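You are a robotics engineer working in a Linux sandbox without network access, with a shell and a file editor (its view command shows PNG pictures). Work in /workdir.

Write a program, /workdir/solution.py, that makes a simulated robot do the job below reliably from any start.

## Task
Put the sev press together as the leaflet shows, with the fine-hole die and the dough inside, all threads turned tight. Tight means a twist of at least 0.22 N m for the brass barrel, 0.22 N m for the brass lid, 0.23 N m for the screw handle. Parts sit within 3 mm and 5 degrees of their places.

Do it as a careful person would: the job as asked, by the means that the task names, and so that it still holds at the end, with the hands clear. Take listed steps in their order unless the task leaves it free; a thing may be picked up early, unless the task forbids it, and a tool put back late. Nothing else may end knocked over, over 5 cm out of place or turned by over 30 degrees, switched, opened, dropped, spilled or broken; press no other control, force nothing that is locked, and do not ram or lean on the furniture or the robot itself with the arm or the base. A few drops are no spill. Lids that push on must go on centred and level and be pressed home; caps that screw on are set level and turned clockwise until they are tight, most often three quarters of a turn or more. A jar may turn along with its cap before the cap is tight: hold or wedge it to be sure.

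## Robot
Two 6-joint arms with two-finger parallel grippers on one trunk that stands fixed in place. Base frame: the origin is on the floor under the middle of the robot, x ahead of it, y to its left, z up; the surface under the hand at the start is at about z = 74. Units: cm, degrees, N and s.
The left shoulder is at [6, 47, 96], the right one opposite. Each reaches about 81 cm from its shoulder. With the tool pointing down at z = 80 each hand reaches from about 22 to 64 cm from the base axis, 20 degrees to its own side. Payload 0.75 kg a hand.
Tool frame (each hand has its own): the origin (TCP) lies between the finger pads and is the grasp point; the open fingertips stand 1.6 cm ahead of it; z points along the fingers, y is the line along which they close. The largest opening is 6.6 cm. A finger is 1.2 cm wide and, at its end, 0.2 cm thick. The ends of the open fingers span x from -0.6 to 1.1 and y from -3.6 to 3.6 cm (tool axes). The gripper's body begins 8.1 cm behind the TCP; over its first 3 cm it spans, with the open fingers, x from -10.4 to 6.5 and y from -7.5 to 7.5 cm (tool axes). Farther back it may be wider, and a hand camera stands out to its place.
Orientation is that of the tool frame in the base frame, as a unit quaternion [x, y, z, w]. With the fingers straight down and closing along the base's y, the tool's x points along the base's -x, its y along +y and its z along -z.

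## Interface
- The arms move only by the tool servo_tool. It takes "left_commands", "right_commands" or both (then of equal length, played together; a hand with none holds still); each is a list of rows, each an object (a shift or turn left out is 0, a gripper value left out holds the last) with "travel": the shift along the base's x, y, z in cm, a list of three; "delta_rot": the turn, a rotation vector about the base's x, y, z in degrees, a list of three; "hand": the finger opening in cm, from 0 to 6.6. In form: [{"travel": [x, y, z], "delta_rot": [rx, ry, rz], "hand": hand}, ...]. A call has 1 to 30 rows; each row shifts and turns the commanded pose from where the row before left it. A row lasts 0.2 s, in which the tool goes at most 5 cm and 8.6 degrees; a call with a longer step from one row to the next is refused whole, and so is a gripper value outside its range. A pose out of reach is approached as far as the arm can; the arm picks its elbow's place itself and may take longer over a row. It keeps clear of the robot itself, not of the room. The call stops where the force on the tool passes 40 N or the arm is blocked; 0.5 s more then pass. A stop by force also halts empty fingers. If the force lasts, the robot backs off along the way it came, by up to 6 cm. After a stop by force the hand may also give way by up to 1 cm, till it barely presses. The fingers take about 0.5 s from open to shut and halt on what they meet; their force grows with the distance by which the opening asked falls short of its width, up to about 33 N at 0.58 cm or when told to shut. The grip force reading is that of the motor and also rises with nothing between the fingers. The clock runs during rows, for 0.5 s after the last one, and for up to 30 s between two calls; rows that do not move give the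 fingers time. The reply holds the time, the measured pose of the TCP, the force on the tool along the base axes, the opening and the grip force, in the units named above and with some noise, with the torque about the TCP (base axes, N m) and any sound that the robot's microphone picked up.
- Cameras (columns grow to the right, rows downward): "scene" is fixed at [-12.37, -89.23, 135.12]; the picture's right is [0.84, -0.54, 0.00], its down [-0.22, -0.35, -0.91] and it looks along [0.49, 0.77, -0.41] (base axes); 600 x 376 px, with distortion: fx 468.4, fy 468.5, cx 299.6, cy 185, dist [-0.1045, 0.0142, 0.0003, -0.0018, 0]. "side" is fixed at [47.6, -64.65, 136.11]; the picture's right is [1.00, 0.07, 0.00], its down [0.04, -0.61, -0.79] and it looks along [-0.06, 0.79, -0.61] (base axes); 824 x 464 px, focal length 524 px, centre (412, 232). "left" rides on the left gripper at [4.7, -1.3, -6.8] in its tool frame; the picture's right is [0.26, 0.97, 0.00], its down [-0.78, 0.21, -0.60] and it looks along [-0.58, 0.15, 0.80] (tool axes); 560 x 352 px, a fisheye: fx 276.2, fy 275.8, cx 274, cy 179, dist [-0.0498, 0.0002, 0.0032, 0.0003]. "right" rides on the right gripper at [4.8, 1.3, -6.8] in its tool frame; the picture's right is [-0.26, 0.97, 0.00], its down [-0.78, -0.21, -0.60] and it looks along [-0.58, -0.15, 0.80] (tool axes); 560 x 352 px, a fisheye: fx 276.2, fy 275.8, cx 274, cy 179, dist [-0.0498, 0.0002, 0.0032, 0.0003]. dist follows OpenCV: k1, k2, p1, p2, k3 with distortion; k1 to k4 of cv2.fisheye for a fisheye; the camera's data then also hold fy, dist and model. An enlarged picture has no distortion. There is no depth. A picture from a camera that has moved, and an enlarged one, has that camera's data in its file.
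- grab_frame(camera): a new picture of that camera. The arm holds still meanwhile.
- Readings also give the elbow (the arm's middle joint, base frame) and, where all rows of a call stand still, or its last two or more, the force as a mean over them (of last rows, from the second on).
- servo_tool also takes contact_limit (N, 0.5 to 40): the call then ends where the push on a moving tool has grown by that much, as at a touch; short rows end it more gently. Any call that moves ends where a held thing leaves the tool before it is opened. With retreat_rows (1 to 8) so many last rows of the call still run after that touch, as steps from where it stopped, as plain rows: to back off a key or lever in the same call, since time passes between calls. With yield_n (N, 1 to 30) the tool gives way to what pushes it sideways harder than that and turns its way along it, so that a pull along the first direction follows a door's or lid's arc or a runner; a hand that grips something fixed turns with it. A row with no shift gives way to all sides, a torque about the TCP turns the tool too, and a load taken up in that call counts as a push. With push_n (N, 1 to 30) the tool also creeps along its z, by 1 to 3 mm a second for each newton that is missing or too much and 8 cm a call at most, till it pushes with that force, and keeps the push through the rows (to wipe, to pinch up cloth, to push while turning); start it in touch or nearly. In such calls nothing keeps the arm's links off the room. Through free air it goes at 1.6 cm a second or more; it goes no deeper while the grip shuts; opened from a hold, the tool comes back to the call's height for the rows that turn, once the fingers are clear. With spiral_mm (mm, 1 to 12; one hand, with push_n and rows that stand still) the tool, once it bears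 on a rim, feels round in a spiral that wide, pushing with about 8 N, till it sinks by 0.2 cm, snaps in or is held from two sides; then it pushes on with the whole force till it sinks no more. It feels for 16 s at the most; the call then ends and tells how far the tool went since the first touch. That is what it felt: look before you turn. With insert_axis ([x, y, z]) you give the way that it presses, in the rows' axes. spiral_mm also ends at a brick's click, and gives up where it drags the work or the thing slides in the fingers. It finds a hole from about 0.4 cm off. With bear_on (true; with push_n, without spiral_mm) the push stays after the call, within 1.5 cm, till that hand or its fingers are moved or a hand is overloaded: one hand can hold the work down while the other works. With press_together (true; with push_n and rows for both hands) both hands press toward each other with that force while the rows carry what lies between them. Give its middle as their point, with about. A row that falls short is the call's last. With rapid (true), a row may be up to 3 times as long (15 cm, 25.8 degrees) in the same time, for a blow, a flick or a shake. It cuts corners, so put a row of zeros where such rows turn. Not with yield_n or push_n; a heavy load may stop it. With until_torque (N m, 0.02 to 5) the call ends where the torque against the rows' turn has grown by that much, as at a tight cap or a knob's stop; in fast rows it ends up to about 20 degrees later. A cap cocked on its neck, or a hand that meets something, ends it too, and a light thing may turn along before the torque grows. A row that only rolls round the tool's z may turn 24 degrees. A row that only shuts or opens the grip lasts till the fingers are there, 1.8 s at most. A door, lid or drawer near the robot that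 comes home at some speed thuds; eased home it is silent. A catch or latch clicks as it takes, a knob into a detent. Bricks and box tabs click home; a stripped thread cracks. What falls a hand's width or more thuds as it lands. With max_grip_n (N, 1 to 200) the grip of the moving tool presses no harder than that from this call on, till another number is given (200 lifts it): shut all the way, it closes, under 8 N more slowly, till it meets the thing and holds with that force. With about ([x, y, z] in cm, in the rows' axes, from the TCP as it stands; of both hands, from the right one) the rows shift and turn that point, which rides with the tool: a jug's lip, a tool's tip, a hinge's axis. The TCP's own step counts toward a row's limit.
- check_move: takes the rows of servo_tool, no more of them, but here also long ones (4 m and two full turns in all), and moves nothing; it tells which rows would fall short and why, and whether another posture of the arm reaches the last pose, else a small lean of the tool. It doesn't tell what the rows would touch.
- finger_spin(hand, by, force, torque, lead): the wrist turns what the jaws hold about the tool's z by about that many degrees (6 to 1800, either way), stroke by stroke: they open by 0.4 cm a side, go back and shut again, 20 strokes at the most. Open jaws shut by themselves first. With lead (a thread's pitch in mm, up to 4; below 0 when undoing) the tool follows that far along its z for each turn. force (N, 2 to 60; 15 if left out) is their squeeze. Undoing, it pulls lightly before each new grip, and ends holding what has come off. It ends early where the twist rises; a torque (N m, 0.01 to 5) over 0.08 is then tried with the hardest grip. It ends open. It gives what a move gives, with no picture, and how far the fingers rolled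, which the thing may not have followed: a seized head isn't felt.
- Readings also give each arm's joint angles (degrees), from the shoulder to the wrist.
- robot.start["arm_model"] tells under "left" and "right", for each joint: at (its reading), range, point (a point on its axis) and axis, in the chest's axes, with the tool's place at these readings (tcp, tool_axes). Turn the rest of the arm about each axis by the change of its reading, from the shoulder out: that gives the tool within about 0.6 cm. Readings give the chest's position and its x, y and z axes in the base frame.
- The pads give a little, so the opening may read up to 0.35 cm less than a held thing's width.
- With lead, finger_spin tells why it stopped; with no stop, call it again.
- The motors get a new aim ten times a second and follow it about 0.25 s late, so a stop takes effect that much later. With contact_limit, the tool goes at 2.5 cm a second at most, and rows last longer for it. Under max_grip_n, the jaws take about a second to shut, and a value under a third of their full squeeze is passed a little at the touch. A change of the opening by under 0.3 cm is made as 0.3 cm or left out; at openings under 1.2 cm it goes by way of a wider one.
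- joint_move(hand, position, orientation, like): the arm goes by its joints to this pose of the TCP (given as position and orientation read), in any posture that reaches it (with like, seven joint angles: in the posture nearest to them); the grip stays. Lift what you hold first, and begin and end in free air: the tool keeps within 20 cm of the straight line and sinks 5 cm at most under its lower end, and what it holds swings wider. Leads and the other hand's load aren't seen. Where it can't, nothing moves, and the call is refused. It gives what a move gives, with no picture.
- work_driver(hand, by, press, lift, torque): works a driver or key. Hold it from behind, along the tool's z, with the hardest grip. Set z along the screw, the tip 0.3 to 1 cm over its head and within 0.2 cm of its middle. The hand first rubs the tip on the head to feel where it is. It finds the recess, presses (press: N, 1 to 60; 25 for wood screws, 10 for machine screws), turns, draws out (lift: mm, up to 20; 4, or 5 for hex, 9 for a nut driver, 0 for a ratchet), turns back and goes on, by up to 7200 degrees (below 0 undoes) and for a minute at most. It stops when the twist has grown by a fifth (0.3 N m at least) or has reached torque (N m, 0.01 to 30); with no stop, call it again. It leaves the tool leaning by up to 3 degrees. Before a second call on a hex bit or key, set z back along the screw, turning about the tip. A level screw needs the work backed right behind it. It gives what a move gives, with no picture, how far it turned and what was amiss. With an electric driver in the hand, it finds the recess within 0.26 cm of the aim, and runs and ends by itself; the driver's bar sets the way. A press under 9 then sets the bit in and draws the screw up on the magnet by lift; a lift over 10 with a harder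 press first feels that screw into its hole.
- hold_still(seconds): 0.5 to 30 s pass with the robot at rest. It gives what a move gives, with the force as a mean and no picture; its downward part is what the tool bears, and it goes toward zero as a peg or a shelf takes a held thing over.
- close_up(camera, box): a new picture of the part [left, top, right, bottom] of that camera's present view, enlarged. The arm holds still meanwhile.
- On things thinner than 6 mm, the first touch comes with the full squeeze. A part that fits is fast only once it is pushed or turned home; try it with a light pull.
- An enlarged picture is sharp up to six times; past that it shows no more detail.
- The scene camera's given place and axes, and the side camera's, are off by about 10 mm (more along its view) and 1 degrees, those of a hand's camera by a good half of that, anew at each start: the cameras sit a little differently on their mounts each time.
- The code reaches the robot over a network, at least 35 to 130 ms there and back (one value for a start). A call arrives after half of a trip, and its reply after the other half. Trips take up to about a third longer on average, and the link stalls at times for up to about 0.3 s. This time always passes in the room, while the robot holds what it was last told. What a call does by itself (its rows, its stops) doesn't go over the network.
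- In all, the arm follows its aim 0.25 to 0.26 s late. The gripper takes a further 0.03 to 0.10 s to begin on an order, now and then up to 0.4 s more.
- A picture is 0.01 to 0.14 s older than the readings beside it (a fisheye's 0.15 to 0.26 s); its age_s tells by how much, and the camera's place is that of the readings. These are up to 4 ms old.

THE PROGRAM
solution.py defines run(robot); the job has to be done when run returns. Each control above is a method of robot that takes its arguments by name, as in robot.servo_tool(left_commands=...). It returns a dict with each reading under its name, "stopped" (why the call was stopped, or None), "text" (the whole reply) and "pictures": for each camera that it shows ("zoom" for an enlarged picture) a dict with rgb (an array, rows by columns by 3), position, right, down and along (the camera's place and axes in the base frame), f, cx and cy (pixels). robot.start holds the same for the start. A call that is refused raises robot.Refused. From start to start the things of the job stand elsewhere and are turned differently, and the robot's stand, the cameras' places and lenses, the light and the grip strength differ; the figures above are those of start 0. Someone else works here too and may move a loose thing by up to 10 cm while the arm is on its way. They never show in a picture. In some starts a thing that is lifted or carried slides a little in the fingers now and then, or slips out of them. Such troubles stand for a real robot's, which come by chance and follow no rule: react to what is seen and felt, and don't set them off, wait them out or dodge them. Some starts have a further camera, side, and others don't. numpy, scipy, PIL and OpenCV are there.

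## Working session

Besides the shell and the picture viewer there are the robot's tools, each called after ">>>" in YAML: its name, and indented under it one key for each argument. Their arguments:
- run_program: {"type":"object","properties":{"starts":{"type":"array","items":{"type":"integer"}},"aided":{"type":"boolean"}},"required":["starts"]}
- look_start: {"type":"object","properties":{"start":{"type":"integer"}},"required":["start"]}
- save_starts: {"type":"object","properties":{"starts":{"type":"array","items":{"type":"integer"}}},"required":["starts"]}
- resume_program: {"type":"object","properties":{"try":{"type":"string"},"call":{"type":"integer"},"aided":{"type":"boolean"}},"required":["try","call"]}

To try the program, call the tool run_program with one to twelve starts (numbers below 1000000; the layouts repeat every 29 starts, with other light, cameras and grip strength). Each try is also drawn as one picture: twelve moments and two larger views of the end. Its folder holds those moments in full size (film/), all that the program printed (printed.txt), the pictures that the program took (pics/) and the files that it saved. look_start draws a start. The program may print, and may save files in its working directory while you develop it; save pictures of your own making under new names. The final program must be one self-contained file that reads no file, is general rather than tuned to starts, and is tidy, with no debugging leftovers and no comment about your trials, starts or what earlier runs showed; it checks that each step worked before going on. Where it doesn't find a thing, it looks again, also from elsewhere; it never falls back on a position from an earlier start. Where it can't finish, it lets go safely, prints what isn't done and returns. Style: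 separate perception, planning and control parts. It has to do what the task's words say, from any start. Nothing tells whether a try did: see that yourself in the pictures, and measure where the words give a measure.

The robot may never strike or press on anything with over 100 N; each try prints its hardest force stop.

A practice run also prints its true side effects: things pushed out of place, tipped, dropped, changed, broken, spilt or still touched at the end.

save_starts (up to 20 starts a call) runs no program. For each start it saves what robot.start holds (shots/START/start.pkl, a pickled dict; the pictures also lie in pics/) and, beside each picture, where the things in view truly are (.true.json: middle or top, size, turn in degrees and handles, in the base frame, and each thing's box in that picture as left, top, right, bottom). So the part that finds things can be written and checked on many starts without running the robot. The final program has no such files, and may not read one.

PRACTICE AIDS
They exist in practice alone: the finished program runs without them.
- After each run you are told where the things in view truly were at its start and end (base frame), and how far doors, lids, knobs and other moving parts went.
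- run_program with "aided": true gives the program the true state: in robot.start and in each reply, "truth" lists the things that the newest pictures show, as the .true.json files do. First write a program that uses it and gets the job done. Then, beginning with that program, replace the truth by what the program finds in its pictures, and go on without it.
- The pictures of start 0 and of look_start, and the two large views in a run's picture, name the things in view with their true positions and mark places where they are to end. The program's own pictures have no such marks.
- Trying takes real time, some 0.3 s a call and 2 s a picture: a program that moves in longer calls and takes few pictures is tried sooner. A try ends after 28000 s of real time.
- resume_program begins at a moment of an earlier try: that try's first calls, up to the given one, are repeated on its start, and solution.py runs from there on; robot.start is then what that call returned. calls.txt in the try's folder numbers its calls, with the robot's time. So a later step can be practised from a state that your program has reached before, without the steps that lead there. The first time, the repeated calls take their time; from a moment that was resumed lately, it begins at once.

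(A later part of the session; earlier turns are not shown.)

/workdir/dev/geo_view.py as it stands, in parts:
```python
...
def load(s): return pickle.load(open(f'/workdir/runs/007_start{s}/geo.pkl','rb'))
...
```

```bash
cd /workdir; cat src/c_models.py src/d_vision.py
```

```text
from b_kinematics import *  # DEV

# ======================================================================================
# The things of the job. Each has its origin in the middle of its foot and z upward.
# ======================================================================================

PIN_X = 7.75


def _post(x):
    return Lathe([(0.88, 1.0), (0.88, 4.45), (0.37, 4.45), (0.37, 6.1), (0.2, 6.4), (0, 6.4)], [1], pose((x, 0, 0)), 'steel')


def _hole(x):
    return Lathe([(0.43, 1.0), (0.44, 1.0)], [0], pose((x, 0, 0)))


STAND = Shape(Block((-9.45, -6.2, 0.05), (9.45, 6.2, 0.95), 'red'),
              Lathe([(4.35, 1.0), (4.35, 1.4), (4.1, 1.4), (4.1, 1.0)], [1], stuff='steel'),
              _post(-PIN_X), _post(PIN_X))
DISH = Shape(Lathe([(0, 0), (4.0, 0), (4.0, 0.7), (5.52, 1.17), (5.9, 2.7), (5.7, 2.7), (5.35, 1.25), (4.05, 0.85),
                    (3.9, 0.2), (0, 0.2)], [3, 4, 5, 7], stuff='steel'))
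YOKE = Shape(Lathe([(2.0, 0), (3.6, 0), (3.6, 1.2), (2.72, 1.2), (2.72, 2.4), (2.53, 2.4), (2.53, 1.85), (2.0, 1.85),
                    (2.0, 0)], [0, 1, 2, 3, 4, 7]),
             Block((3.4, -1.07, 0), (8.95, 1.07, 1.0)), Block((-8.95, -1.07, 0), (-3.4, 1.07, 1.0)),
             _hole(-PIN_X), _hole(PIN_X))
DIE = Shape(Lathe([(0, 0), (2.48, 0), (2.48, 1.4), (2.3, 1.35), (2.3, 0.2), (0, 0.2)], [1, 2, 3]))
BARREL = Shape(Lathe([(2.9, 0), (3.17, 0), (3.17, 1.2), (2.74, 1.2), (2.74, 8.6), (2.56, 8.6), (2.56, 1.2), (2.85, 1.0),
                      (2.9, 0)], [0, 1, 2, 3, 4, 5]))
DOUGH = Shape(Lathe([(0, 0), (1.5, 0), (1.92, 0.18), (2.1, 0.6), (2.1, 5.0), (1.92, 5.42), (1.5, 5.6), (0, 5.6)], [],
                    stuff='dough'))
PISTON = Shape(Lathe([(0, 0), (2.48, 0), (2.48, 0.8), (0.69, 0.8), (0.69, 3.15), (0.5, 3.35), (0, 3.35)], [1, 2, 3, 5]))
LID = Shape(Lathe([(2.85, 0), (3.17, 0), (3.17, 1.35), (1.47, 1.35), (1.47, 4.0), (0.69, 4.0), (0.5, 3.8), (0.5, 1.0),
                   (2.85, 1.0), (2.85, 0)], [1, 2, 3, 4, 6]))
HANDLE = Shape(Lathe([(0, 0), (0.3, 0), (0.47, 0.2), (0.47, 5.9)], [1], stuff='steel'),
               Lathe([(0, 5.9), (1.2, 5.9), (1.2, 7.6), (1.0, 7.8), (0, 7.8)], [1, 3]),
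               Lathe([(0, -5), (0.46, -5), (0.66, -4.75), (0.66, 4.75), (0.46, 5), (0, 5)], [1, 4],
                     pose((0, 0, 6.82), turn(90 * Y)), 'brown'))
DIE_BOARD = Shape(Block((-11, -15, 0), (11, 15, 1), 'wood'))
BARREL_BOARD = Shape(Block((-9.5, -13, 0), (9.5, 13, 1), 'wood'),
                     Lathe([(1.4, 1.0), (1.4, 4.2), (0.7, 4.2), (0.55, 4.0), (0.55, 1.0)], [1, 3], pose((0, -9.5, 0)), 'wood'))
from c_models import *  # DEV

# ======================================================================================
# Perception, part 1: pictures, and fitting the things' edges to them.
# ======================================================================================


def sample(image, uv):
    """The image's values at pixel positions of any array shape; the last axis holds the channels."""
    flat = uv.reshape(-1, 2).astype(np.float32)
    count = len(flat)
    if not count:
        return np.zeros(uv.shape[:-1] + (image.shape[2] if image.ndim == 3 else 1,), np.float32)
    flat = np.vstack([flat, np.zeros((-count % 1024, 2), np.float32)]).reshape(-1, 1024, 2)
    values = cv2.remap(image, flat, None, cv2.INTER_LINEAR)
    return values.reshape(flat.shape[0] * 1024, -1)[:count].reshape(*uv.shape[:-1], -1)


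class Estimate:
    """A pose with its uncertainty: shifts of its pivot and turns about that, in base axes."""

    def __init__(self, guess, spread=None, pivot=(0, 0, 0), axes=None):
        self.pose, self.guess, self.pivot = guess.copy(), guess.copy(), np.array(pivot, float)
        self.weight = self.covariance = None
        if spread is not None:
            spread = np.asarray(spread, float)
            self.covariance = np.diag(spread ** 2) if spread.ndim == 1 else spread
            if axes is not None:
                frame = np.kron(np.eye(2), axes)
                self.covariance = frame @ self.covariance @ frame.T
            self.weight = np.linalg.inv(self.covariance)

    @property
    def centre(self):
        return carry(self.pose, self.pivot)

    @property
    def offset(self):
        return np.r_[self.centre - carry(self.guess, self.pivot), turn_vector(self.pose[:3, :3] @ self.guess[:3, :3].T)]

    def step(self, change):
        self.pose = shifted(turned(self.pose, change[3:], self.centre), change[:3])


class View:
    """A picture with its lens. eye is the estimate of where the camera truly was."""

    def __init__(self, picture):
        self.rgb = np.asarray(picture['rgb'])
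        self.height, self.width = self.rgb.shape[:2]
        axes = np.array([picture['right'], picture['down'], picture['along']]).T
        self.read = pose(picture['position'], Rotation.from_matrix(axes).as_matrix())
        self.eye = Estimate(self.read)
        self.focal = np.array([picture['f'], picture.get('fy', picture['f'])], float)
        self.middle = np.array([picture['cx'], picture['cy']], float)
        self.lens = picture.get('model')
        self.dist = np.asarray(picture.get('dist', np.zeros(5)), float)
        self.usable = np.ones((self.height, self.width), np.uint8)
        self._slopes = {}

    def pixels(self, points):
        """Where points of the camera's frame show."""
        x, y, z = points[..., 0], points[..., 1], points[..., 2]
        if self.lens == 'fisheye':
            r = np.hypot(x, y) + 1e-9
            a = np.minimum(np.arctan2(r, z), 1.5)
            k, s = self.dist, a * a
            scale = a * (1 + s * (k[0] + s * (k[1] + s * (k[2] + s * k[3])))) / r
            return np.stack([x * scale, y * scale], -1) * self.focal + self.middle
        z = np.maximum(z, 1e-3)
        x, y = x / z, y / z
        if self.lens == 'radial':
            k1, k2, p1, p2, k3 = self.dist
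            s = np.minimum(x * x + y * y, 1.5)
            scale = 1 + s * (k1 + s * (k2 + s * k3))
            x, y = (x * scale + 2 * p1 * x * y + p2 * (s + 2 * x * x), y * scale + 2 * p2 * x * y + p1 * (s + 2 * y * y))
        return np.stack([x, y], -1) * self.focal + self.middle

    def project(self, points):
        """Where points of the base frame show."""
        return self.pixels(carry(inverse(self.eye.pose), points))

    def rays(self, uv):
        """Unit directions, in the camera's frame, of pixels."""
        uv = np.asarray(uv, float)
        flat = uv.reshape(-1, 1, 2)
        matrix = np.array([[self.focal[0], 0, self.middle[0]], [0, self.focal[1], self.middle[1]], [0, 0, 1]])
        if self.lens == 'fisheye':
            xy = cv2.fisheye.undistortPoints(flat, matrix, self.dist)
        else:
            xy = cv2.undistortPoints(flat, matrix, self.dist)
        return unit(np.c_[xy.reshape(-1, 2), np.ones(len(flat))]).reshape(*uv.shape[:-1], 3)

    def shows(self, uv):
        return sample(self.usable, np.clip(uv, -9, 9999))[..., 0] > 0

    def slope(self, uv, normals, blur):
        """The change of colour per pixel across the normals."""
        if blur not in self._slopes:
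            smooth = cv2.GaussianBlur(np.sqrt(self.rgb.astype(np.float32)), (0, 0), blur)
            self._slopes[blur] = [cv2.Sobel(smooth, cv2.CV_32F, *order, scale=blur / 8) for order in ((1, 0), (0, 1))]
        du, dv = self._slopes[blur]
        return np.linalg.norm(sample(du, uv) * normals[..., :1] + sample(dv, uv) * normals[..., 1:], axis=-1)


class Sight:
    """One thing in one view; in_front lists the (shape, estimate) pairs that may hide it."""

    def __init__(self, view, shape, estimate, in_front=()):
        self.view, self.shape, self.estimate, self.in_front = view, shape, estimate, in_front
        self.points = np.zeros((0, 3))
        self.agreement = 0.0

    def trace(self, spacing=4.0):
        """Choose points on the edges that should show, about so many pixels apart."""
        view, place = self.view, self.estimate.pose
        eye = view.eye.pose[:3, 3]
        step = float(np.clip(spacing * norm(self.estimate.centre - eye) / view.focal[0], 0.1, 1.0))
        points, tangents = self.shape.edges(carry(inverse(place), eye), step)
        world = carry(place, points)
        uv = view.project(world)
        keep = view.shows(uv)
        for shape, other in self.in_front:
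            if other is not self.estimate and keep.any():
                back = inverse(other.pose)
                keep[keep] = ~shape.hides(carry(back, eye), carry(back, world[keep]))
        self.points, self.uv = points[keep], uv[keep]
        along = unit(view.project(carry(place, self.points + 0.01 * tangents[keep])) - self.uv)
        self.normals = np.c_[-along[:, 1], along[:, 0]]

    def search(self, reach):
        """Find the picture's strongest edges within reach of each point, across its own edge."""
        self.trace()
        blur = 0.8 if reach < 10 else 1.5
        offsets = np.arange(-reach, reach + 0.1, 0.5 if reach < 10 else 1.0)
        uv = self.uv[:, None] + offsets[:, None] * self.normals[:, None]
        slope = self.view.slope(uv, self.normals[:, None], blur)
        before, here, after = slope[:, :-2], slope[:, 1:-1], slope[:, 2:]
        peaks = np.where((here > before) & (here >= after) & self.view.shows(uv[:, 1:-1]), here, 0)
        where = offsets[1:-1] + 0.5 * (offsets[1] - offsets[0]) * (after - before) / np.maximum(2 * here - before - after, 1e-6)
        best = np.argsort(-peaks, axis=1)[:, :5]
        strength = np.take_along_axis(peaks, best, 1) ** 2
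        self.strength = strength / (strength + 0.25 ** 2)
        self.found = np.where(strength > 0, np.take_along_axis(where, best, 1), 0)

    def pull(self, blur):
        """For each point: its miss in pixels, its weight, and the miss's gradient in the base frame."""
        view = self.view
        world = carry(self.estimate.pose, self.points)
        local = carry(inverse(view.eye.pose), world)
        uv = view.pixels(local)
        gradient = np.stack([((view.pixels(local + 0.01 * e) - uv) * self.normals).sum(1) for e in np.eye(3)], 1) * 100
        misses = self.found - ((uv - self.uv) * self.normals).sum(1, keepdims=True)
        chance = self.strength * np.exp(-0.5 * (misses / blur) ** 2)
        total = chance.sum(1)
        self.agreement = float(chance.max(1).mean()) if len(total) else 0.0
        miss = (chance * misses).sum(1) / np.maximum(total, 1e-9)
        return world, miss, total / (total + 0.15), gradient @ view.eye.pose[:3, :3].T


def fit(sights, reach=8.0):
    """Move the uncertain estimates of things and cameras till the things' edges lie on the pictures' edges."""
    free = []
    for sight in sights:
        for estimate in (sight.estimate, sight.view.eye):
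            if estimate.weight is not None and estimate not in free:
                free.append(estimate)
    spans = {estimate: slice(6 * i, 6 * i + 6) for i, estimate in enumerate(free)}
    size = 6 * len(free)
    stages = [reach / 2 ** i for i in range(4) if reach / 2 ** i > 4] + [4.0, 3.0]
    for stage in stages:
        for sight in sights:
            sight.search(stage)
        for blur in np.geomspace(stage / 2, max(stage / 5, 0.8), 5):
            matrix, vector = np.zeros((size, size)), np.zeros(size)
            for estimate, span in spans.items():
                matrix[span, span] += estimate.weight
                vector[span] -= estimate.weight @ estimate.offset
            for sight in sights:
                world, miss, weight, gradient = sight.pull(blur)
                rows = np.zeros((len(miss), size))
                for estimate, sign in ((sight.estimate, 1), (sight.view.eye, -1)):
                    if estimate in spans:
                        lever = np.radians(np.cross(world - estimate.centre, gradient))
                        rows[:, spans[estimate]] += sign * np.c_[gradient, lever]
                weight = weight / (EDGE_SLACK * blur) ** 2
                matrix += rows.T @ (rows * weight[:, None])
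                vector += rows.T @ (miss * weight)
            if size:
                change = np.linalg.solve(matrix, vector)
                for estimate, span in spans.items():
                    estimate.step(change[span])
    if size:
        covariance = np.linalg.inv(matrix)
        for estimate, span in spans.items():
            estimate.covariance = covariance[span, span]


EDGE_SLACK = 2.5
```

```bash
cd /workdir; cat dev/watchdog.py dev/basic.py dev/common.py dev/tr.py; cat dev/calfit.py dev/errfit.py
```

```text
"""Kills the program if it goes too long without a robot call, or runs too long in all."""
import threading,time,os,sys,faulthandler
class Guard:
    def __init__(s,robot,idle=120,total=1500,calls=2500):
        s._r=robot;s._t=s._t0=time.time();s._n=0;s._max=calls;s._in=False
        def watch():
            while True:
                time.sleep(2)
                if (not s._in and time.time()-s._t>idle) or time.time()-s._t0>total:
                    print('WATCHDOG',flush=True); faulthandler.dump_traceback(file=sys.stdout); os._exit(3)
        threading.Thread(target=watch,daemon=True).start()
    def __getattr__(s,k):
        v=getattr(s._r,k)
        if k in('start','Refused'): return v
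        def f(**a):
            s._n+=1
            if s._n>s._max: print('WATCHDOG calls',flush=True); os._exit(3)
            s._in=True
            try: return v(**a)
            finally: s._t=time.time(); s._in=False
        return f
import sys,pickle
sys.path.insert(0,'/workdir/src')
from b_kinematics import *
DOWN=np.diag([-1.,1,-1])
def rpose(r,h): return pose(r[h+'_position'],Rotation.from_quat(r[h+'_orientation']).as_matrix())
from watchdog import Guard
import time
def extra(r):
    ls=[l for l in r['text'].split('\n') if not l.startswith(('time','left_','right_','chest')) and 'joints allow' not in l]
    if ls: print('   TEXT',ls)
class A:
    def __init__(s,robot,h):
        s.robot=robot;s.h=h;s.ch=Chain(robot.start,h);s.r=robot.start;s.cmd=rpose(s.r,h); s.qc=s.q
    @property
    def q(s): return np.array(s.r[s.h+'_joint angles'])[JOINTS]
    @property
    def T(s): return rpose(s.r,s.h)
    def rows(s,Ts):
        rows=[]
        for T in Ts:
            rows.append(dict(travel=(T[:3,3]-s.cmd[:3,3]).tolist(),delta_rot=turn_vector(T[:3,:3]@s.cmd[:3,:3].T).tolist())); s.cmd=T
        return rows
    def send(s,rows,**k):
        for i in range(0,len(rows),30):
            s.r=s.robot.servo_tool(**{s.h+'_commands':rows[i:i+30]},**k)
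            extra(s.r)
            if s.r['stopped']: print('STOP',s.r['stopped']);break
        return s.r
    def line(s,T,v=3,w=7,**k):
        d=T[:3,3]-s.cmd[:3,3]; rv=turn_vector(T[:3,:3]@s.cmd[:3,:3].T); n=max(1,int(np.ceil(max(norm(d)/v,norm(rv)/w))))
        T0=s.cmd
        return s.send(s.rows([pose(T0[:3,3]+d*i/n,turn(rv*i/n)@T0[:3,:3]) for i in range(1,n+1)])+[{}],**k)
    def joints(s,q):
        q0=s.ch.solve(s.cmd,s.q); q0=s.q if q0 is None else q0; n=2
        while n<150:
            Ts=[s.ch.forward(q0+(q-q0)*i/n) for i in range(1,n+1)]; P=[s.cmd]+Ts
            if all(norm(a[:3,3]-b[:3,3])<4.5 and norm(turn_vector(a[:3,:3]@b[:3,:3].T))<8.3 for a,b in zip(P,P[1:])): break
            n+=1
        return s.send(s.rows(Ts)+[{}])
    def grip(s,o,**k): return s.send([{'hand':o},{}],**k)
import sys,pickle,json,glob,os
sys.path.insert(0,'/workdir/dev'); sys.path.insert(0,'/workdir/src')
import numpy as np, cv2
from PIL import Image
from mont import mont
from tr import truth
np.set_printoptions(precision=2,suppress=True,linewidth=170)
def loadpic(f):
    p=json.load(open(f[:-4]+'.json')); p['rgb']=np.array(Image.open(f).convert('RGB')); return p
def overlay(view,sights,scale=1,crop=None):
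    im=view.rgb.copy()
    if scale!=1: im=cv2.resize(im,None,fx=scale,fy=scale,interpolation=cv2.INTER_CUBIC)
    U=[]
    for s in sights:
        if s.view is not view: continue
        s.trace(); U.append(s.uv)
        for u,v in s.uv: cv2.circle(im,(int(((u+.5)*scale-.5)*16),int(((v+.5)*scale-.5)*16)),12,(0,0,255),-1,cv2.LINE_AA,4)
    if crop and U and len(np.vstack(U)):
        U=np.vstack(U)*scale; lo=np.maximum(U.min(0)-crop,0).astype(int); hi=(U.max(0)+crop).astype(int); im=im[lo[1]:hi[1],lo[0]:hi[0]]
    return im
import json,glob,sys
def truth(s):
    d={}
    for f in glob.glob(f'/workdir/shots/{s}/pics/*.true.json'):
        for t in json.load(open(f))['things']:
            d[t['name']]=t
    return d
if __name__=='__main__':
    names=sorted(truth(0))
    for n in names:
        print(n)
        for s in range(29):
            t=truth(s).get(n)
            if t: print('  ',s,t['centre'],t['size'],t['yaw'],t['tilt'],t['foot_top_z'], {k:v for k,v in t.items() if k not in('centre','size','yaw','tilt','foot_top_z','name','box')} or '')
            else: print('  ',s,None)
from common import *
from d_vision import *
SH={'press stand':STAND,'catch dish':DISH,'brass yoke':YOKE,'fine-hole die':DIE,'star die':DIE,'brass piston':PISTON,'brass lid':LID,'die board':DIE_BOARD,'barrel board':BARREL_BOARD}
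def mask(v):
    g=cv2.GaussianBlur(v.rgb,(0,0),1.5).astype(int); dark=((g.max(2)<85)&(g.max(2)-g.min(2)<18)).astype(np.uint8)
    dark=cv2.morphologyEx(dark,cv2.MORPH_OPEN,np.ones((7,7),np.uint8))
    v.usable=1-cv2.dilate(dark,np.ones((9,9),np.uint8)); v.usable[:2]=v.usable[-2:]=0; v.usable[:,:2]=v.usable[:,-2:]=0
def world(s):
    W=[]
    for n,t in truth(s).items():
        if n in SH and t['tilt']==0:
            W.append((SH[n],Estimate(upright(np.array(t['centre'][:2]+[t['foot_top_z'][0]]),t['yaw']),[.04,.04,.005,.01,.01,.3])))
    return W
def coarse(v,ss,g):
    for s in ss: s.trace(8)
    P=np.vstack([carry(s.estimate.pose,s.points) for s in ss]); N=np.vstack([s.normals for s in ss]); best=(-1,None); C=v.eye.pose
    for a in g:
        for b in g:
          for c in (-3,0,3):
            E=C@pose(axes=turn([a,b,c])); uv=v.pixels(carry(inverse(E),P)); sl=v.slope(uv,N,2.5)*v.shows(uv); sc=(sl/(sl+.4)).mean()
            if sc>best[0]: best=(sc,E)
    v.eye.pose=best[1]
if __name__=='__main__':
  for arg in sys.argv[1:]:
    run,s=arg.split(':'); s=int(s); W=world(s); fixed=[(sh,Estimate(e.pose)) for sh,e in W]
    V=[];ims=[]
    for f in sorted(glob.glob(f'/workdir/runs/{run}/pics/*.png')):
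        h=f[:-4].split('_')[-1]
        if h not in('left','right'): continue
        v=View(loadpic(f)); mask(v); v.eye=Estimate(v.read,[1.5]*3+[5]*3); v.h=h; v.f=f
        ss=[Sight(v,sh,e,fixed) for sh,e in fixed]; coarse(v,ss,np.arange(-8,8.1,1)); fit(ss,16); fit(ss,8)
        n=np.array([len(x.points) for x in ss]); v.ag=(n*[x.agreement for x in ss]).sum()/n.sum(); V.append(v)
    good=[v for v in V if v.ag>0.3]
    for k in range(0,len(good),12):
        if k==0: fit([Sight(v,sh,e,W) for v in good[::3] for sh,e in W],4); fixed=[(sh,Estimate(e.pose)) for sh,e in W]; print([e.offset[[0,1,5]] for _,e in W])
    for v in good:
        ss=[Sight(v,sh,e,fixed) for sh,e in fixed]; fit(ss,4); ims.append(overlay(v,ss))
    for v in V[:14]+V[-4:]: print(v.h,round(v.ag,2),v.eye.offset,np.sqrt(np.diag(v.eye.covariance)))
    print(len(V),len(good))
    pickle.dump([(v.h,v.read,v.eye.pose,v.eye.covariance,v.f) for v in good],open(f'/workdir/dev/cal_{s}.pkl','wb'))
    mont(ims[1::5][:6],f'/tmp/c{s}.png',3,1)
from common import *
from d_vision import *
st=pickle.load(open('/workdir/shots/4/start.pkl','rb'))
from basic import rpose
MOUNT={h:inverse(rpose(st,h))@View(st['pictures'][h]).read for h in('left','right')}
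if __name__=='__main__':
  for h in MOUNT: print(h,MOUNT[h][:3].round(3).tolist())
  for s,h in((4,'left'),(6,'left'),(22,'left'),(22,'right')):
    st=pickle.load(open(f'/workdir/shots/{s}/start.pkl','rb')); ch=Chain(st,h)
    rows=[]
    for hh,read,true,cov,f in pickle.load(open(f'cal_{s}.pkl','rb')):
        if hh!=h: continue
        T=read@inverse(MOUNT[h]); sol=[]
        for q6 in(-120,0,120):
            q=ch.solve(T,np.r_[ch.zero[:5],q6])
            if q is not None and ch.margin(q)>-1: sol.append(q)
        if not sol: continue
        q=sol[0]; _,P,A=ch.links(q); c=read[:3,3]
        J=np.vstack([np.radians(np.cross(A,c-P)).T,A.T])
        e=np.r_[true[:3,3]-c,turn_vector(true[:3,:3]@read[:3,:3].T)]
        R=T[:3,:3]; M=np.kron(np.eye(2),R)
        # gravity torque (arbitrary masses at link middles)
        ms=[(1,(P[1]+P[2])/2,.8),(2,(P[2]+P[4])/2,.8),(4,P[4]+(T[:3,3]-P[4])*.4,.8)]
        tau=np.array([sum(m*np.cross(x-P[i],-Z)@A[i] for j,x,m in ms if j>=i) for i in range(6)])/10
        rows.append((q,e,J,M,tau,cov+np.diag([.03]*3+[.05]*3)**2,R))
    print('==',s,h,len(rows),'raw rms',np.sqrt(np.mean([r[1]**2 for r in rows],0)))
    models={'mount':lambda q,J,M,t:M,'mount+base':lambda q,J,M,t:np.c_[M,np.eye(6)],'mount+joint':lambda q,J,M,t:np.c_[M,J[:,:5]],
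      'mount+joint+grav':lambda q,J,M,t:np.c_[M,J[:,:5],(J*t)[:,1:5]],
      'm+j+g+gain':lambda q,J,M,t:np.c_[M,J[:,:5],(J*t)[:,1:5],J*(q-ch.zero)/100],
      'm+j+g+sin':lambda q,J,M,t:np.c_[M,J[:,:5],(J*t)[:,1:5],J*np.sin(np.radians(q)),J*np.cos(np.radians(q))]}
    for n,m in models.items():
        L=[np.linalg.inv(np.linalg.cholesky(r[5])) for r in rows]; B=[m(r[0],r[2],r[3],r[4]) for r in rows]
        A_=np.vstack([l@b for l,b in zip(L,B)]); b_=np.concatenate([l@r[1] for l,r in zip(L,rows)])
        x=np.linalg.solve(A_.T@A_+0.1*np.eye(A_.shape[1]),A_.T@b_); res=np.array([r[1]-b@x for r,b in zip(rows,B)])
        print(f'{n:18s}',np.sqrt((res**2).mean(0)),'chi',round(np.sqrt(np.mean((A_@x-b_)**2)),2), x if n in('mount+joint','mount+joint+grav') else '')
```

```bash
cd /workdir; ls shots/0 shots/0/pics; cat shots/0/pics/*scene.true.json | head -80; python -c "
import pickle
s=pickle.load(open('shots/0/start.pkl','rb'))
for k,v in s.items():
    if k=='pictures':
        for c,p in v.items(): print(c,{a:(b if a!='rgb' else b.shape) for a,b in p.items()})
    else: print(k,str(v)[:1500])
"
```

```text
shots/0:
pics
start.pkl

shots/0/pics:
000_left.json
000_left.png
000_left.true.json
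000_right.json
000_right.png
000_right.true.json
000_scene.json
000_scene.png
000_scene.true.json
000_side.json
000_side.png
000_side.true.json
{"time_s": 0.0, "things": [{"name": "press stand", "centre": [46.2, 11.8, 77.2], "size": [19.0, 12.5, 6.4], "yaw": -67.0, "tilt": 0, "foot_top_z": [74.0, 80.4], "box": [251, 194, 312, 233]}, {"name": "catch dish", "centre": [40.6, 40.1, 76.3], "size": [11.8, 11.8, 2.7], "yaw": -89.0, "tilt": 0, "foot_top_z": [75.0, 77.7], "box": [194, 168, 219, 188]}, {"name": "brass yoke", "centre": [52.2, 36.8, 76.2], "size": [17.9, 7.2, 2.4], "yaw": -89.0, "tilt": 0, "foot_top_z": [75.0, 77.4], "box": [253, 169, 266, 188]}, {"name": "fine-hole die", "centre": [25.7, 24.5, 75.4], "size": [5.0, 5.0, 1.4], "yaw": 64.0, "tilt": 17, "foot_top_z": [73.9, 76.9], "box": [178, 203, 196, 219]}, {"name": "dough roll", "centre": [54.5, -6.0, 77.8], "size": [4.2, 4.2, 5.6], "yaw": -77.0, "tilt": 0, "foot_top_z": [75.0, 80.6], "box": [325, 209, 342, 234]}, {"name": "brass piston", "centre": [42.0, -7.0, 76.7], "size": [5.0, 5.0, 3.4], "yaw": -90.0, "tilt": 0, "foot_top_z": [75.0, 78.4], "box": [286, 233, 306, 250]}, {"name": "brass barrel", "centre": [53.1, -23.4, 77.5], "size": [6.4, 6.4, 8.6], "yaw": 10.0, "tilt": 85, "foot_top_z": [73.7, 81.4], "box": [353, 240, 394, 271]}, {"name": "brass lid", "centre": [41.3, -16.5, 77.0], "size": [6.4, 6.4, 4.0], "yaw": -90.0, "tilt": 0, "foot_top_z": [75.0, 79.0], "box": [301, 247, 328, 273]}, {"name": "screw handle", "centre": [58.7, -13.8, 74.9], "size": [10.0, 2.4, 7.8], "yaw": -16.0, "tilt": 83, "foot_top_z": [72.6, 77.3], "box": [351, 233, 388, 248]}, {"name": "star die", "centre": [29.5, 32.4, 75.7], "size": [5.0, 5.0, 1.4], "yaw": -89.0, "tilt": 0, "foot_top_z": [75.0, 76.4], "box": [181, 191, 198, 202]}, {"name":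 "die board", "centre": [41.2, 36.6, 74.5], "size": [22.0, 30.0, 1.0], "yaw": -89.0, "tilt": 0, "foot_top_z": [74.0, 75.0], "box": [163, 176, 278, 211]}, {"name": "barrel board", "centre": [42.5, -12.0, 76.1], "size": [19.0, 26.0, 4.2], "yaw": -90.0, "tilt": 0, "foot_top_z": [74.0, 78.2], "box": [249, 226, 361, 295]}, {"name": "leaflet", "centre": [75.2, 14.8, 87.3], "size": [42.0, 19.3, 26.5], "yaw": -91.0, "tilt": 0, "foot_top_z": [74.0, 100.5], "box": [286, 94, 414, 224]}]}stopped None
text time: 0.0
left_position: [37.13, 19.04, 98.63]
left_orientation: [0.002, 1.0, 0.007, -0.008]
left_contact_force: [0.0, 0.3, 0.5]
left_torque: [0.02, -0.01, 0.03]
left_opening: 6.59
left_grip_force: 0.0
left_joint angles: [41.9, 13.4, 0.0, 86.6, 0.0, 81.3, 41.6]
left_elbow: [15.48, 38.5, 123.8]
right_position: [34.06, -9.06, 103.16]
right_orientation: [-0.004, 1.0, -0.009, -0.008]
right_contact_force: [0.6, 0.7, 0.1]
right_torque: [-0.01, 0.03, 0.04]
right_opening: 6.59
right_grip_force: 0.0
right_joint angles: [53.5, 24.2, 0.0, 61.6, 0.1, 95.6, 53.0]
right_elbow: [16.6, -32.81, 120.91]
chest position: [-0.02, -0.0, 96.0]
chest axes: [[1.0, 0.0004, 0.0], [-0.0004, 1.0, 0.0], [0.0, 0.0, 1.0]]
time 0.0
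left_position [37.13, 19.04, 98.63]
left_orientation [0.002, 1.0, 0.007, -0.008]
left_contact_force [0.0, 0.3, 0.5]
left_torque [0.02, -0.01, 0.03]
left_opening 6.59
left_grip_force 0.0
left_joint angles [41.9, 13.4, 0.0, 86.6, 0.0, 81.3, 41.6]
left_elbow [15.48, 38.5, 123.8]
right_position [34.06, -9.06, 103.16]
right_orientation [-0.004, 1.0, -0.009, -0.008]
right_contact_force [0.6, 0.7, 0.1]
right_torque [-0.01, 0.03, 0.04]
right_opening 6.59
right_grip_force 0.0
right_joint angles [53.5, 24.2, 0.0, 61.6, 0.1, 95.6, 53.0]
right_elbow [16.6, -32.81, 120.91]
chest position [-0.02, -0.0, 96.0]
chest axes [[1.0, 0.0004, 0.0], [-0.0004, 1.0, 0.0], [0.0, 0.0, 1.0]]
scene {'position': array([-12.37, -89.23, 135.12]), 'right': array([ 0.8428, -0.5383,  0.    ]), 'down': array([-0.222 , -0.3476, -0.911 ]), 'along': array([ 0.4903,  0.7678, -0.4124]), 'f': 468.4, 'cx': 299.6, 'cy': 185.0, 'fy': 468.5, 'dist': array([-0.1045,  0.0142,  0.0003, -0.0018,  0.    ]), 'model': 'radial', 'age_s': 0.074, 'rgb': (376, 600, 3)}
right {'position': array([ 29.33,  -7.68, 110.03]), 'right': array([ 0.2481,  0.9685, -0.0209]), 'down': array([ 0.7862, -0.1887,  0.5884]), 'along': array([ 0.566 , -0.1625, -0.8083]), 'f': 276.2, 'cx': 274.0, 'cy': 179.0, 'fy': 275.8, 'dist': array([-0.0498,  0.0002,  0.0032,  0.0003]), 'model': 'fisheye', 'age_s': 0.172, 'rgb': (352, 560, 3)}
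left {'position': array([ 32.47,  17.71, 105.5 ]), 'right': array([-0.2524,  0.9674,  0.0181]), 'down': array([0.786 , 0.1942, 0.5869]), 'along': array([ 0.5642,  0.1624, -0.8095]), 'f': 276.2, 'cx': 274.0, 'cy': 179.0, 'fy': 275.8, 'dist': array([-0.0498,  0.0002,  0.0032,  0.0003]), 'model': 'fisheye', 'age_s': 0.188, 'rgb': (352, 560, 3)}
side {'position': array([ 47.6 , -64.65, 136.11]), 'right': array([0.9973, 0.0736, 0.    ]), 'down': array([ 0.0447, -0.6061, -0.7941]), 'along': array([-0.0585,  0.7919, -0.6078]), 'f': 524.4, 'cx': 412.0, 'cy': 232.0, 'age_s': 0.101, 'rgb': (464, 824, 3)}
arm_model {'left': {'at': [41.91, 13.4, 0.0, 86.56, 0.04, 81.33, 41.65], 'range': [[-175.0, 175.0], [-104.0, 70.0], [0.0, 0.0], [2.0, 178.0], [-175.0, 175.0], [-105.0, 126.0], [-175.0, 175.0]], 'point': [[6.0, 47.0, -4.8], [6.0, 47.0, 0.0], [6.0, 47.0, 0.0], [15.48, 38.49, 27.8], [30.14, 25.33, 24.35], [37.47, 18.75, 22.62], [37.29, 18.9, 12.15]], 'axis': [[0.0, 0.0, -1.0], [0.668, 0.7442, 0.0], [0.0, 0.0, 0.0], [0.668, 0.7442, 0.0], [-0.733, 0.6579, 0.1728], [0.6679, 0.7442, -0.0006], [0.0171, -0.0145, 0.9998]], 'slides': [False, False, False, False, False, False, False], 'tcp': [37.14, 19.04, 2.65], 'tool_axes': [[-0.9999, 0.0036, 0.0163], [0.0038, 0.9999, 0.0144], [-0.0163, 0.0145, -0.9998]]}, 'right': {'at': [53.46, 24.18, 0.0, 61.57, 0.12, 95.61, 52.98], 'range': [[-175.0, 175.0], [-104.0, 70.0], [0.0, 0.0], [2.0, 178.0], [-175.0, 175.0], [-105.0, 126.0], [-175.0, 175.0]], 'point': [[6.0, -47.0, -4.8], [6.0, -47.0, 0.0], [6.0, -47.0, 0.0], [16.55, -32.76, 24.93], [28.43, -16.74, 26.41], [34.36, -8.73, 27.15], [34.2, -8.91, 16.68]], 'axis': [[0.0, 0.0, 1.0], [-0.8034, 0.5954, 0.0], [0.0, 0.0, 0.0], [-0.8034, 0.5954, 0.0], [0.5937, 0.8012, 0.0741], [-0.8035, 0.5953, 0.0021], [-0.0158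, -0.0178, -0.9997]], 'slides': [False, False, False, False, False, False, False], 'tcp': [34.05, -9.08, 7.18], 'tool_axes': [[-0.9999, -0.0076, 0.0151], [-0.0079, 0.9998, -0.0177], [-0.015, -0.0178, -0.9997]]}}
```

View /workdir/start0/pics/000_side.png

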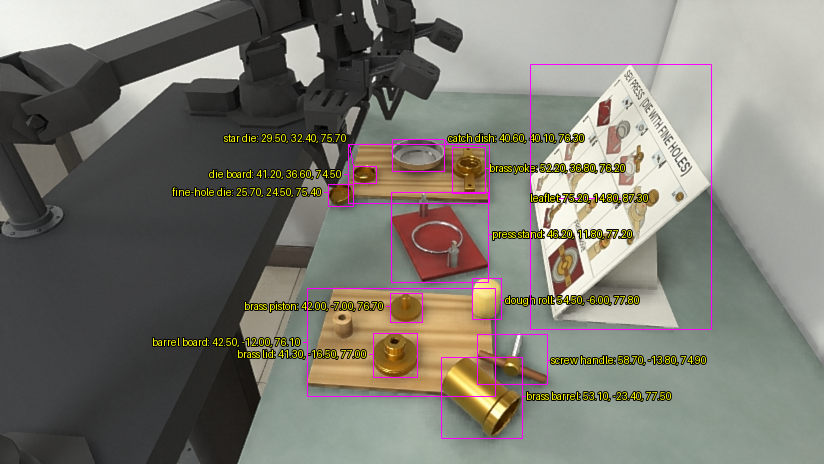

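```bash
cd /workdir; python dev/tr.py | awk '/^[a-z]/{n=$0;print;next} n!="leaflet" && n!="star die" && n!="catch dish" && n!="brass lid" && n!="brass piston"{print}' | sed 's/\[\(1\?[0-9]\.[0-9], [0-9]*\.[0-9], [0-9]\.[0-9]\)\]//; s/, /,/g' | cut -c1-60 | grep -v board | head -190 | pr -2 -t -w 130 -l 200
```

```text
   0 [42.5,-12.0,76.1]	-90.0 0 [74.0,78.2]			    3 [47.5,33.4,74.5] [22.0,30.0,1.0] -93.0 0 [74.0,75.0]
   1 [47.5,-32.0,76.1]	-90.0 0 [74.0,78.2]			    4 [48.5,29.0,74.5] [22.0,30.0,1.0] -90.0 0 [74.0,75.0]
   2 [37.5,-27.0,76.1]	-90.0 0 [74.0,78.2]			    5 [42.4,18.3,74.5] [22.0,30.0,1.0] -89.0 0 [74.0,75.0]
   3 [47.5,-17.0,76.1]	-90.0 0 [74.0,78.2]			    6 [43.5,34.0,74.5] [22.0,30.0,1.0] -90.0 0 [74.0,75.0]
   4 [47.5,-22.0,76.1]	-90.0 0 [74.0,78.2]			    7 [38.5,29.0,74.5] [22.0,30.0,1.0] -90.0 0 [74.0,75.0]
   5 [42.5,-32.7,76.1]	-92.0 0 [74.0,78.2]			    8 [42.9,39.4,74.5] [22.0,30.0,1.0] -85.0 0 [74.0,75.0]
   6 [42.5,-17.0,76.1]	-90.0 0 [74.0,78.2]			    9 [38.5,24.0,74.5] [22.0,30.0,1.0] -90.0 0 [74.0,75.0]
   7 [37.5,-22.0,76.1]	-90.0 0 [74.0,78.2]			    10 [46.3,36.6,74.5] [22.0,30.0,1.0] -90.0 0 [74.0,75.0]
   8 [42.1,-12.4,76.1]	-91.0 0 [74.0,78.2]			    11 [38.7,34.2,74.5] [22.0,30.0,1.0] -90.0 0 [74.0,75.0]
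   9 [37.5,-27.0,76.1]	-90.0 0 [74.0,78.2]			    12 [41.3,24.2,74.5] [22.0,30.0,1.0] -95.0 0 [74.0,75.0]
   10 [47.5,-12.0,76.1]	 -90.0 0 [74.0,78.2]			    13 [48.3,22.5,74.5] [22.0,30.0,1.0] -89.0 0 [74.0,75.0]
   11 [37.5,-17.0,76.1]	 -90.0 0 [74.0,78.2]			    14 [41.4,18.8,74.5] [22.0,30.0,1.0] -93.0 0 [74.0,75.0]
   12 [42.5,-27.0,76.1]	 -90.0 0 [74.0,78.2]			    15 [48.1,38.5,74.5] [22.0,30.0,1.0] -83.0 0 [74.0,75.0]
   13 [47.5,-27.0,76.1]	 -90.0 0 [74.0,78.2]			    16 [38.8,33.8,74.5] [22.0,30.0,1.0] -89.0 0 [74.0,75.0]
   14 [42.5,-32.0,76.1]	 -90.0 0 [74.0,78.2]			    17 [38.2,33.8,74.5] [22.0,30.0,1.0] -85.0 0 [74.0,75.0]
   15 [47.2,-12.3,76.1]	 -87.0 0 [74.0,78.2]			    18 [37.4,33.9,74.5] [22.0,30.0,1.0] -91.0 0 [74.0,75.0]
   16 [37.5,-17.0,76.1]	 -90.0 0 [74.0,78.2]			    19 [53.8,28.5,74.5] [22.0,30.0,1.0] -90.0 0 [74.0,75.0]
   17 [37.5,-17.0,76.1]	 -90.0 0 [74.0,78.2]			    20 [36.6,39.0,74.5] [22.0,30.0,1.0] -89.0 0 [74.0,75.0]
   18 [37.3,-17.4,76.1]	 -88.0 0 [74.0,78.2]			    21 [47.6,22.2,74.5] [22.0,30.0,1.0] -83.0 0 [74.0,75.0]
   19 [51.8,-22.8,76.1]	 -89.0 0 [74.0,78.2]			    22 [38.5,34.0,74.5] [22.0,30.0,1.0] -90.0 0 [74.0,75.0]
   20 [37.5,-12.0,76.1]	 -90.0 0 [74.0,78.2]			    23 [43.5,29.0,74.5] [22.0,30.0,1.0] -90.0 0 [74.0,75.0]
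   21 [47.5,-27.0,76.1]	 -90.0 0 [74.0,78.2]			    24 [39.3,19.1,74.5] [22.0,30.0,1.0] -90.0 0 [74.0,75.0]
   22 [37.5,-17.0,76.1]	 -90.0 0 [74.0,78.2]			    25 [41.6,28.8,74.5] [22.0,30.0,1.0] -89.0 0 [74.0,75.0]
   23 [42.8,-22.2,76.1]	 -93.0 0 [74.0,78.2]			    26 [51.7,28.7,74.5] [22.0,30.0,1.0] -92.0 0 [74.0,75.0]
   24 [37.2,-32.4,76.1]	 -89.0 0 [74.0,78.2]			    27 [42.4,23.6,74.5] [22.0,30.0,1.0] -93.0 0 [74.0,75.0]
   25 [42.5,-22.0,76.1]	 -90.0 0 [74.0,78.2]			    28 [42.1,22.7,74.5] [22.0,30.0,1.0] -82.0 0 [74.0,75.0]
   26 [52.5,-22.0,76.1]	 -90.0 0 [74.0,78.2]			 dough roll
   27 [42.3,-27.1,76.1]	 -91.0 0 [74.0,78.2]			    0 [54.5,-6.0,77.8]	-77.0 0 [75.0,80.6]
   28 [42.1,-27.4,76.1]	 -94.0 0 [74.0,78.2]			    1 [47.1,-46.1,76.8]	 21.0 0 [74.0,79.6]
brass barrel							    2 [49.8,-24.3,77.8]	 -5.0 0 [75.0,80.6]
   0 [53.1,-23.4,77.5]	10.0 85 [73.7,81.4]			    3 [34.6,-23.6,77.8]	 -24.0 0 [75.0,80.6]
   1 [56.3,-23.8,78.0]	31.0 94 [74.5,81.5]			    4 [32.2,-24.2,76.8]	 -16.0 0 [74.0,79.6]
   2 [48.4,-35.0,78.0]	-2.0 94 [74.4,81.5]			    5 [55.5,-4.3,76.8]	-49.0 0 [74.0,79.6]
   3 [31.7,-2.4,77.0]  172.0 93 [72.8,81.2]			    6 [27.3,0.2,76.8]  77.0 0 [74.0,79.6]
   4 [58.0,-35.8,77.0]	-73.0 93 [73.2,80.9]			    7 [38.7,-33.8,76.8]	 28.0 0 [74.0,79.6]
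   5 [50.6,-28.9,78.0]	-109.0 93 [74.6,81.5]			    8 [28.3,13.3,76.8]	-154.0 0 [74.0,79.6]
   6 [42.6,-31.7,77.0]	-21.0 93 [73.6,80.5]			    9 [45.6,-41.1,76.8]	 -127.0 0 [74.0,79.6]
   7 [60.2,-31.3,77.0]	0.0 93 [72.8,81.3]			    10 [55.6,-25.6,76.8]  -98.0 0 [74.0,79.6]
   8 [63.3,-14.0,77.0]	7.0 93 [72.5,81.5]			    11 [22.1,-2.1,76.8]	 -59.0 0 [74.0,79.6]
   9 [57.0,-47.9,77.0]	102.0 93 [72.3,81.8]			    12 [26.4,-14.4,76.8]  -11.0 0 [74.0,79.6]
   10 [56.8,-11.9,78.0]	 166.0 93 [74.6,81.5]			    13 [59.3,-12.3,76.8]  67.0 0 [74.0,79.6]
   11 [50.6,0.9,77.0]  75.0 93 [73.6,80.5]			    14 [58.3,-18.6,76.1]  178.0 90 [73.1,79.1]
   12 [50.5,-14.4,77.0]	 102.0 93 [72.3,81.6]			    15 [55.2,3.0,76.7]	154.0 69 [73.0,80.4]
   13 [58.7,-21.2,78.0]	 -113.0 93 [74.6,81.5]			    16 [51.3,18.1,76.8]	 -126.0 0 [74.0,79.6]
   14 [52.4,-41.3,77.8]	 -147.0 90 [74.6,81.0]			    17 [50.5,-2.2,76.8]	 -137.0 0 [74.0,79.6]
   15 [34.8,9.1,77.0]  -179.0 93 [72.3,81.8]			    18 [49.7,-13.8,77.8]  -180.0 0 [75.0,80.6]
   16 [52.5,-21.6,77.5]	 -100.0 85 [73.7,81.4]			    19 [39.8,-13.6,77.8]  -66.0 0 [75.0,80.6]
   17 [49.7,-14.5,77.7]	 -58.0 90 [73.3,82.2]			    20 [49.6,-5.6,77.8]	 70.0 0 [75.0,80.6]
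   18 [50.7,-29.9,77.0]	 -124.0 93 [73.6,80.5]			    21 [54.0,-41.0,76.8]  127.0 0 [74.0,79.6]
   19 [50.4,-35.4,77.6]	 -87.0 101 [73.6,81.5]			    22 [49.6,7.3,76.8]	-9.0 0 [74.0,79.6]
   20 [55.9,-16.0,77.0]	 -114.0 93 [73.5,80.6]			    23 [55.0,-5.0,76.8]	 -43.0 0 [74.0,79.6]
   21 [58.1,-21.4,78.0]	 15.0 94 [74.5,81.5]			    24 [45.7,-43.9,76.8]  26.0 0 [74.0,79.6]
   22 [49.7,-28.6,77.0]	 113.0 93 [73.1,81.0]			    25 [26.6,2.2,76.8]	-175.0 0 [74.0,79.6]
   23 [48.5,-44.0,77.0]	 54.0 93 [72.3,81.8]			    26 [60.9,-34.5,76.8]  176.0 0 [74.0,79.6]
   24 [45.1,-32.9,78.0]	 -139.0 93 [74.6,81.5]			    27 [50.2,-20.7,77.8]  69.0 0 [75.0,80.6]
   25 [55.3,-25.5,77.8]	 125.0 90 [74.6,81.0]			    28 [53.4,-25.5,77.8]  -177.0 0 [75.0,80.6]
   26 [37.0,-28.4,77.0]	 -160.0 93 [73.1,80.9]			 fine-hole die
   27 [57.5,-38.2,77.0]	 -69.0 93 [73.0,81.1]			    0 [25.7,24.5,75.4]	64.0 17 [73.9,76.9]
   28 [36.6,-40.6,77.5]	 -139.0 100 [73.0,82.0]			    1 [47.3,11.0,75.7]	177.0 0 [75.0,76.4]
brass lid							    2 [29.3,39.6,74.7]	-139.0 0 [74.0,75.4]
brass piston							    3 [42.4,23.1,75.7]	66.0 0 [75.0,76.4]
brass yoke							    4 [34.0,8.9,74.7]  3.0 0 [74.0,75.4]
   0 [52.2,36.8,76.2]  -89.0 0 [75.0,77.4]			    5 [41.8,11.4,75.7]	-157.0 0 [75.0,76.4]
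   1 [57.6,18.4,76.2]  -87.0 0 [75.0,77.4]			    6 [32.1,47.2,75.2]	-167.0 13 [73.9,76.6]
   2 [40.2,15.2,76.2]  -175.0 0 [75.0,77.4]			    7 [26.0,6.2,74.7]  124.0 0 [74.0,75.4]
   3 [65.0,40.0,76.0]  -154.0 6 [73.8,78.1]			    8 [40.3,28.5,75.7]	15.0 0 [75.0,76.4]
   4 [59.5,29.0,76.2]  -90.0 0 [75.0,77.4]			    9 [27.1,7.5,74.7]  125.0 0 [74.0,75.4]
   5 [53.4,18.4,76.2]  -89.0 0 [75.0,77.4]			    10 [33.6,20.3,74.7]	 -147.0 0 [74.0,75.4]
   6 [54.5,34.0,76.2]  -90.0 0 [75.0,77.4]			    11 [27.8,21.2,75.2]	 55.0 13 [73.8,76.7]
   7 [55.7,35.3,75.9]  -68.0 9 [73.6,78.2]			    12 [28.8,37.5,75.4]	 -174.0 17 [73.9,76.9]
   8 [54.5,37.1,76.2]  91.0 0 [75.0,77.4]			    13 [31.9,26.7,75.4]	 28.0 16 [73.8,76.9]
   9 [44.6,15.7,76.2]  -5.0 0 [75.0,77.4]			    14 [40.6,8.3,75.7]	179.0 0 [75.0,76.4]
   10 [57.3,36.7,76.2]	-90.0 0 [75.0,77.4]			    15 [60.8,31.5,75.7]	 -33.0 0 [75.0,76.4]
   11 [49.7,34.3,76.2]	-90.0 0 [75.0,77.4]			    16 [22.1,43.0,75.3]	 -167.0 15 [73.9,76.7]
   12 [52.3,23.3,76.2]	-95.0 0 [75.0,77.4]			    17 [43.7,23.8,75.7]	 -50.0 0 [75.0,76.4]
   13 [60.9,32.2,76.2]	-103.0 0 [75.0,77.4]			    18 [21.9,42.5,75.5]	 94.0 20 [73.9,77.1]
   14 [52.4,18.2,76.2]	-93.0 0 [75.0,77.4]			    19 [53.5,16.9,75.5]	 55.0 20 [73.7,77.4]
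   15 [64.1,47.9,75.9]	-48.0 8 [73.7,78.2]			    20 [24.6,26.2,75.3]	 42.0 15 [73.7,76.9]
   16 [49.8,33.9,76.2]	-89.0 0 [75.0,77.4]			    21 [39.6,39.4,74.7]	 -90.0 0 [74.0,75.4]
   17 [51.5,44.2,76.2]	-104.0 0 [75.0,77.4]			    22 [24.0,47.6,74.7]	 55.0 0 [74.0,75.4]
   18 [51.7,41.0,76.2]	-108.0 0 [75.0,77.4]			    23 [42.3,19.9,75.7]	 79.0 0 [75.0,76.4]
   19 [65.2,38.8,76.2]	94.0 0 [75.0,77.4]			    24 [23.2,27.0,75.4]	 -13.0 17 [73.8,77.0]
   20 [50.3,46.2,76.2]	99.0 0 [75.0,77.4]			    25 [36.8,17.2,75.6]	 172.0 21 [73.8,77.3]
   21 [58.5,23.5,76.2]	-83.0 0 [75.0,77.4]			    26 [36.9,43.5,74.7]	 -120.0 0 [74.0,75.4]
   22 [49.5,34.0,76.2]	-90.0 0 [75.0,77.4]			    27 [30.9,4.7,74.7]	-16.0 0 [74.0,75.4]
   23 [54.5,29.0,76.2]	-90.0 0 [75.0,77.4]			    28 [37.6,15.5,75.7]	 -171.0 0 [75.0,76.4]
   24 [50.3,19.1,76.2]	-90.0 0 [75.0,77.4]			 leaflet
   25 [55.0,34.5,76.2]	88.0 0 [75.0,77.4]			 press stand
   26 [68.6,32.6,76.0]	172.0 5 [74.0,78.1]			    0 [46.2,11.8,77.2]	-67.0 0 [74.0,80.4]
   27 [59.4,31.1,75.9]	-73.0 12 [73.4,78.4]			    1 [50.7,-5.9,77.2]	-95.0 0 [74.0,80.4]
   28 [53.0,24.3,76.2]	-82.0 0 [75.0,77.4]			    2 [40.3,-1.2,77.2]	-84.0 0 [74.0,80.4]
catch dish							    3 [48.5,8.0,77.2]  -90.0 0 [74.0,80.4]
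   0 [41.2,36.6,74.5] [22.0,30.0,1.0] -89.0 0 [74.0,75.0]	    4 [48.6,5.1,77.2]  -83.0 0 [74.0,80.4]
   1 [46.6,17.9,74.5] [22.0,30.0,1.0] -87.0 0 [74.0,75.0]	    5 [43.2,-4.9,77.2]	-84.0 0 [74.0,80.4]
   2 [38.5,24.0,74.5] [22.0,30.0,1.0] -90.0 0 [74.0,75.0]	    6 [43.7,9.5,77.2]  -111.0 0 [74.0,80.4]
```

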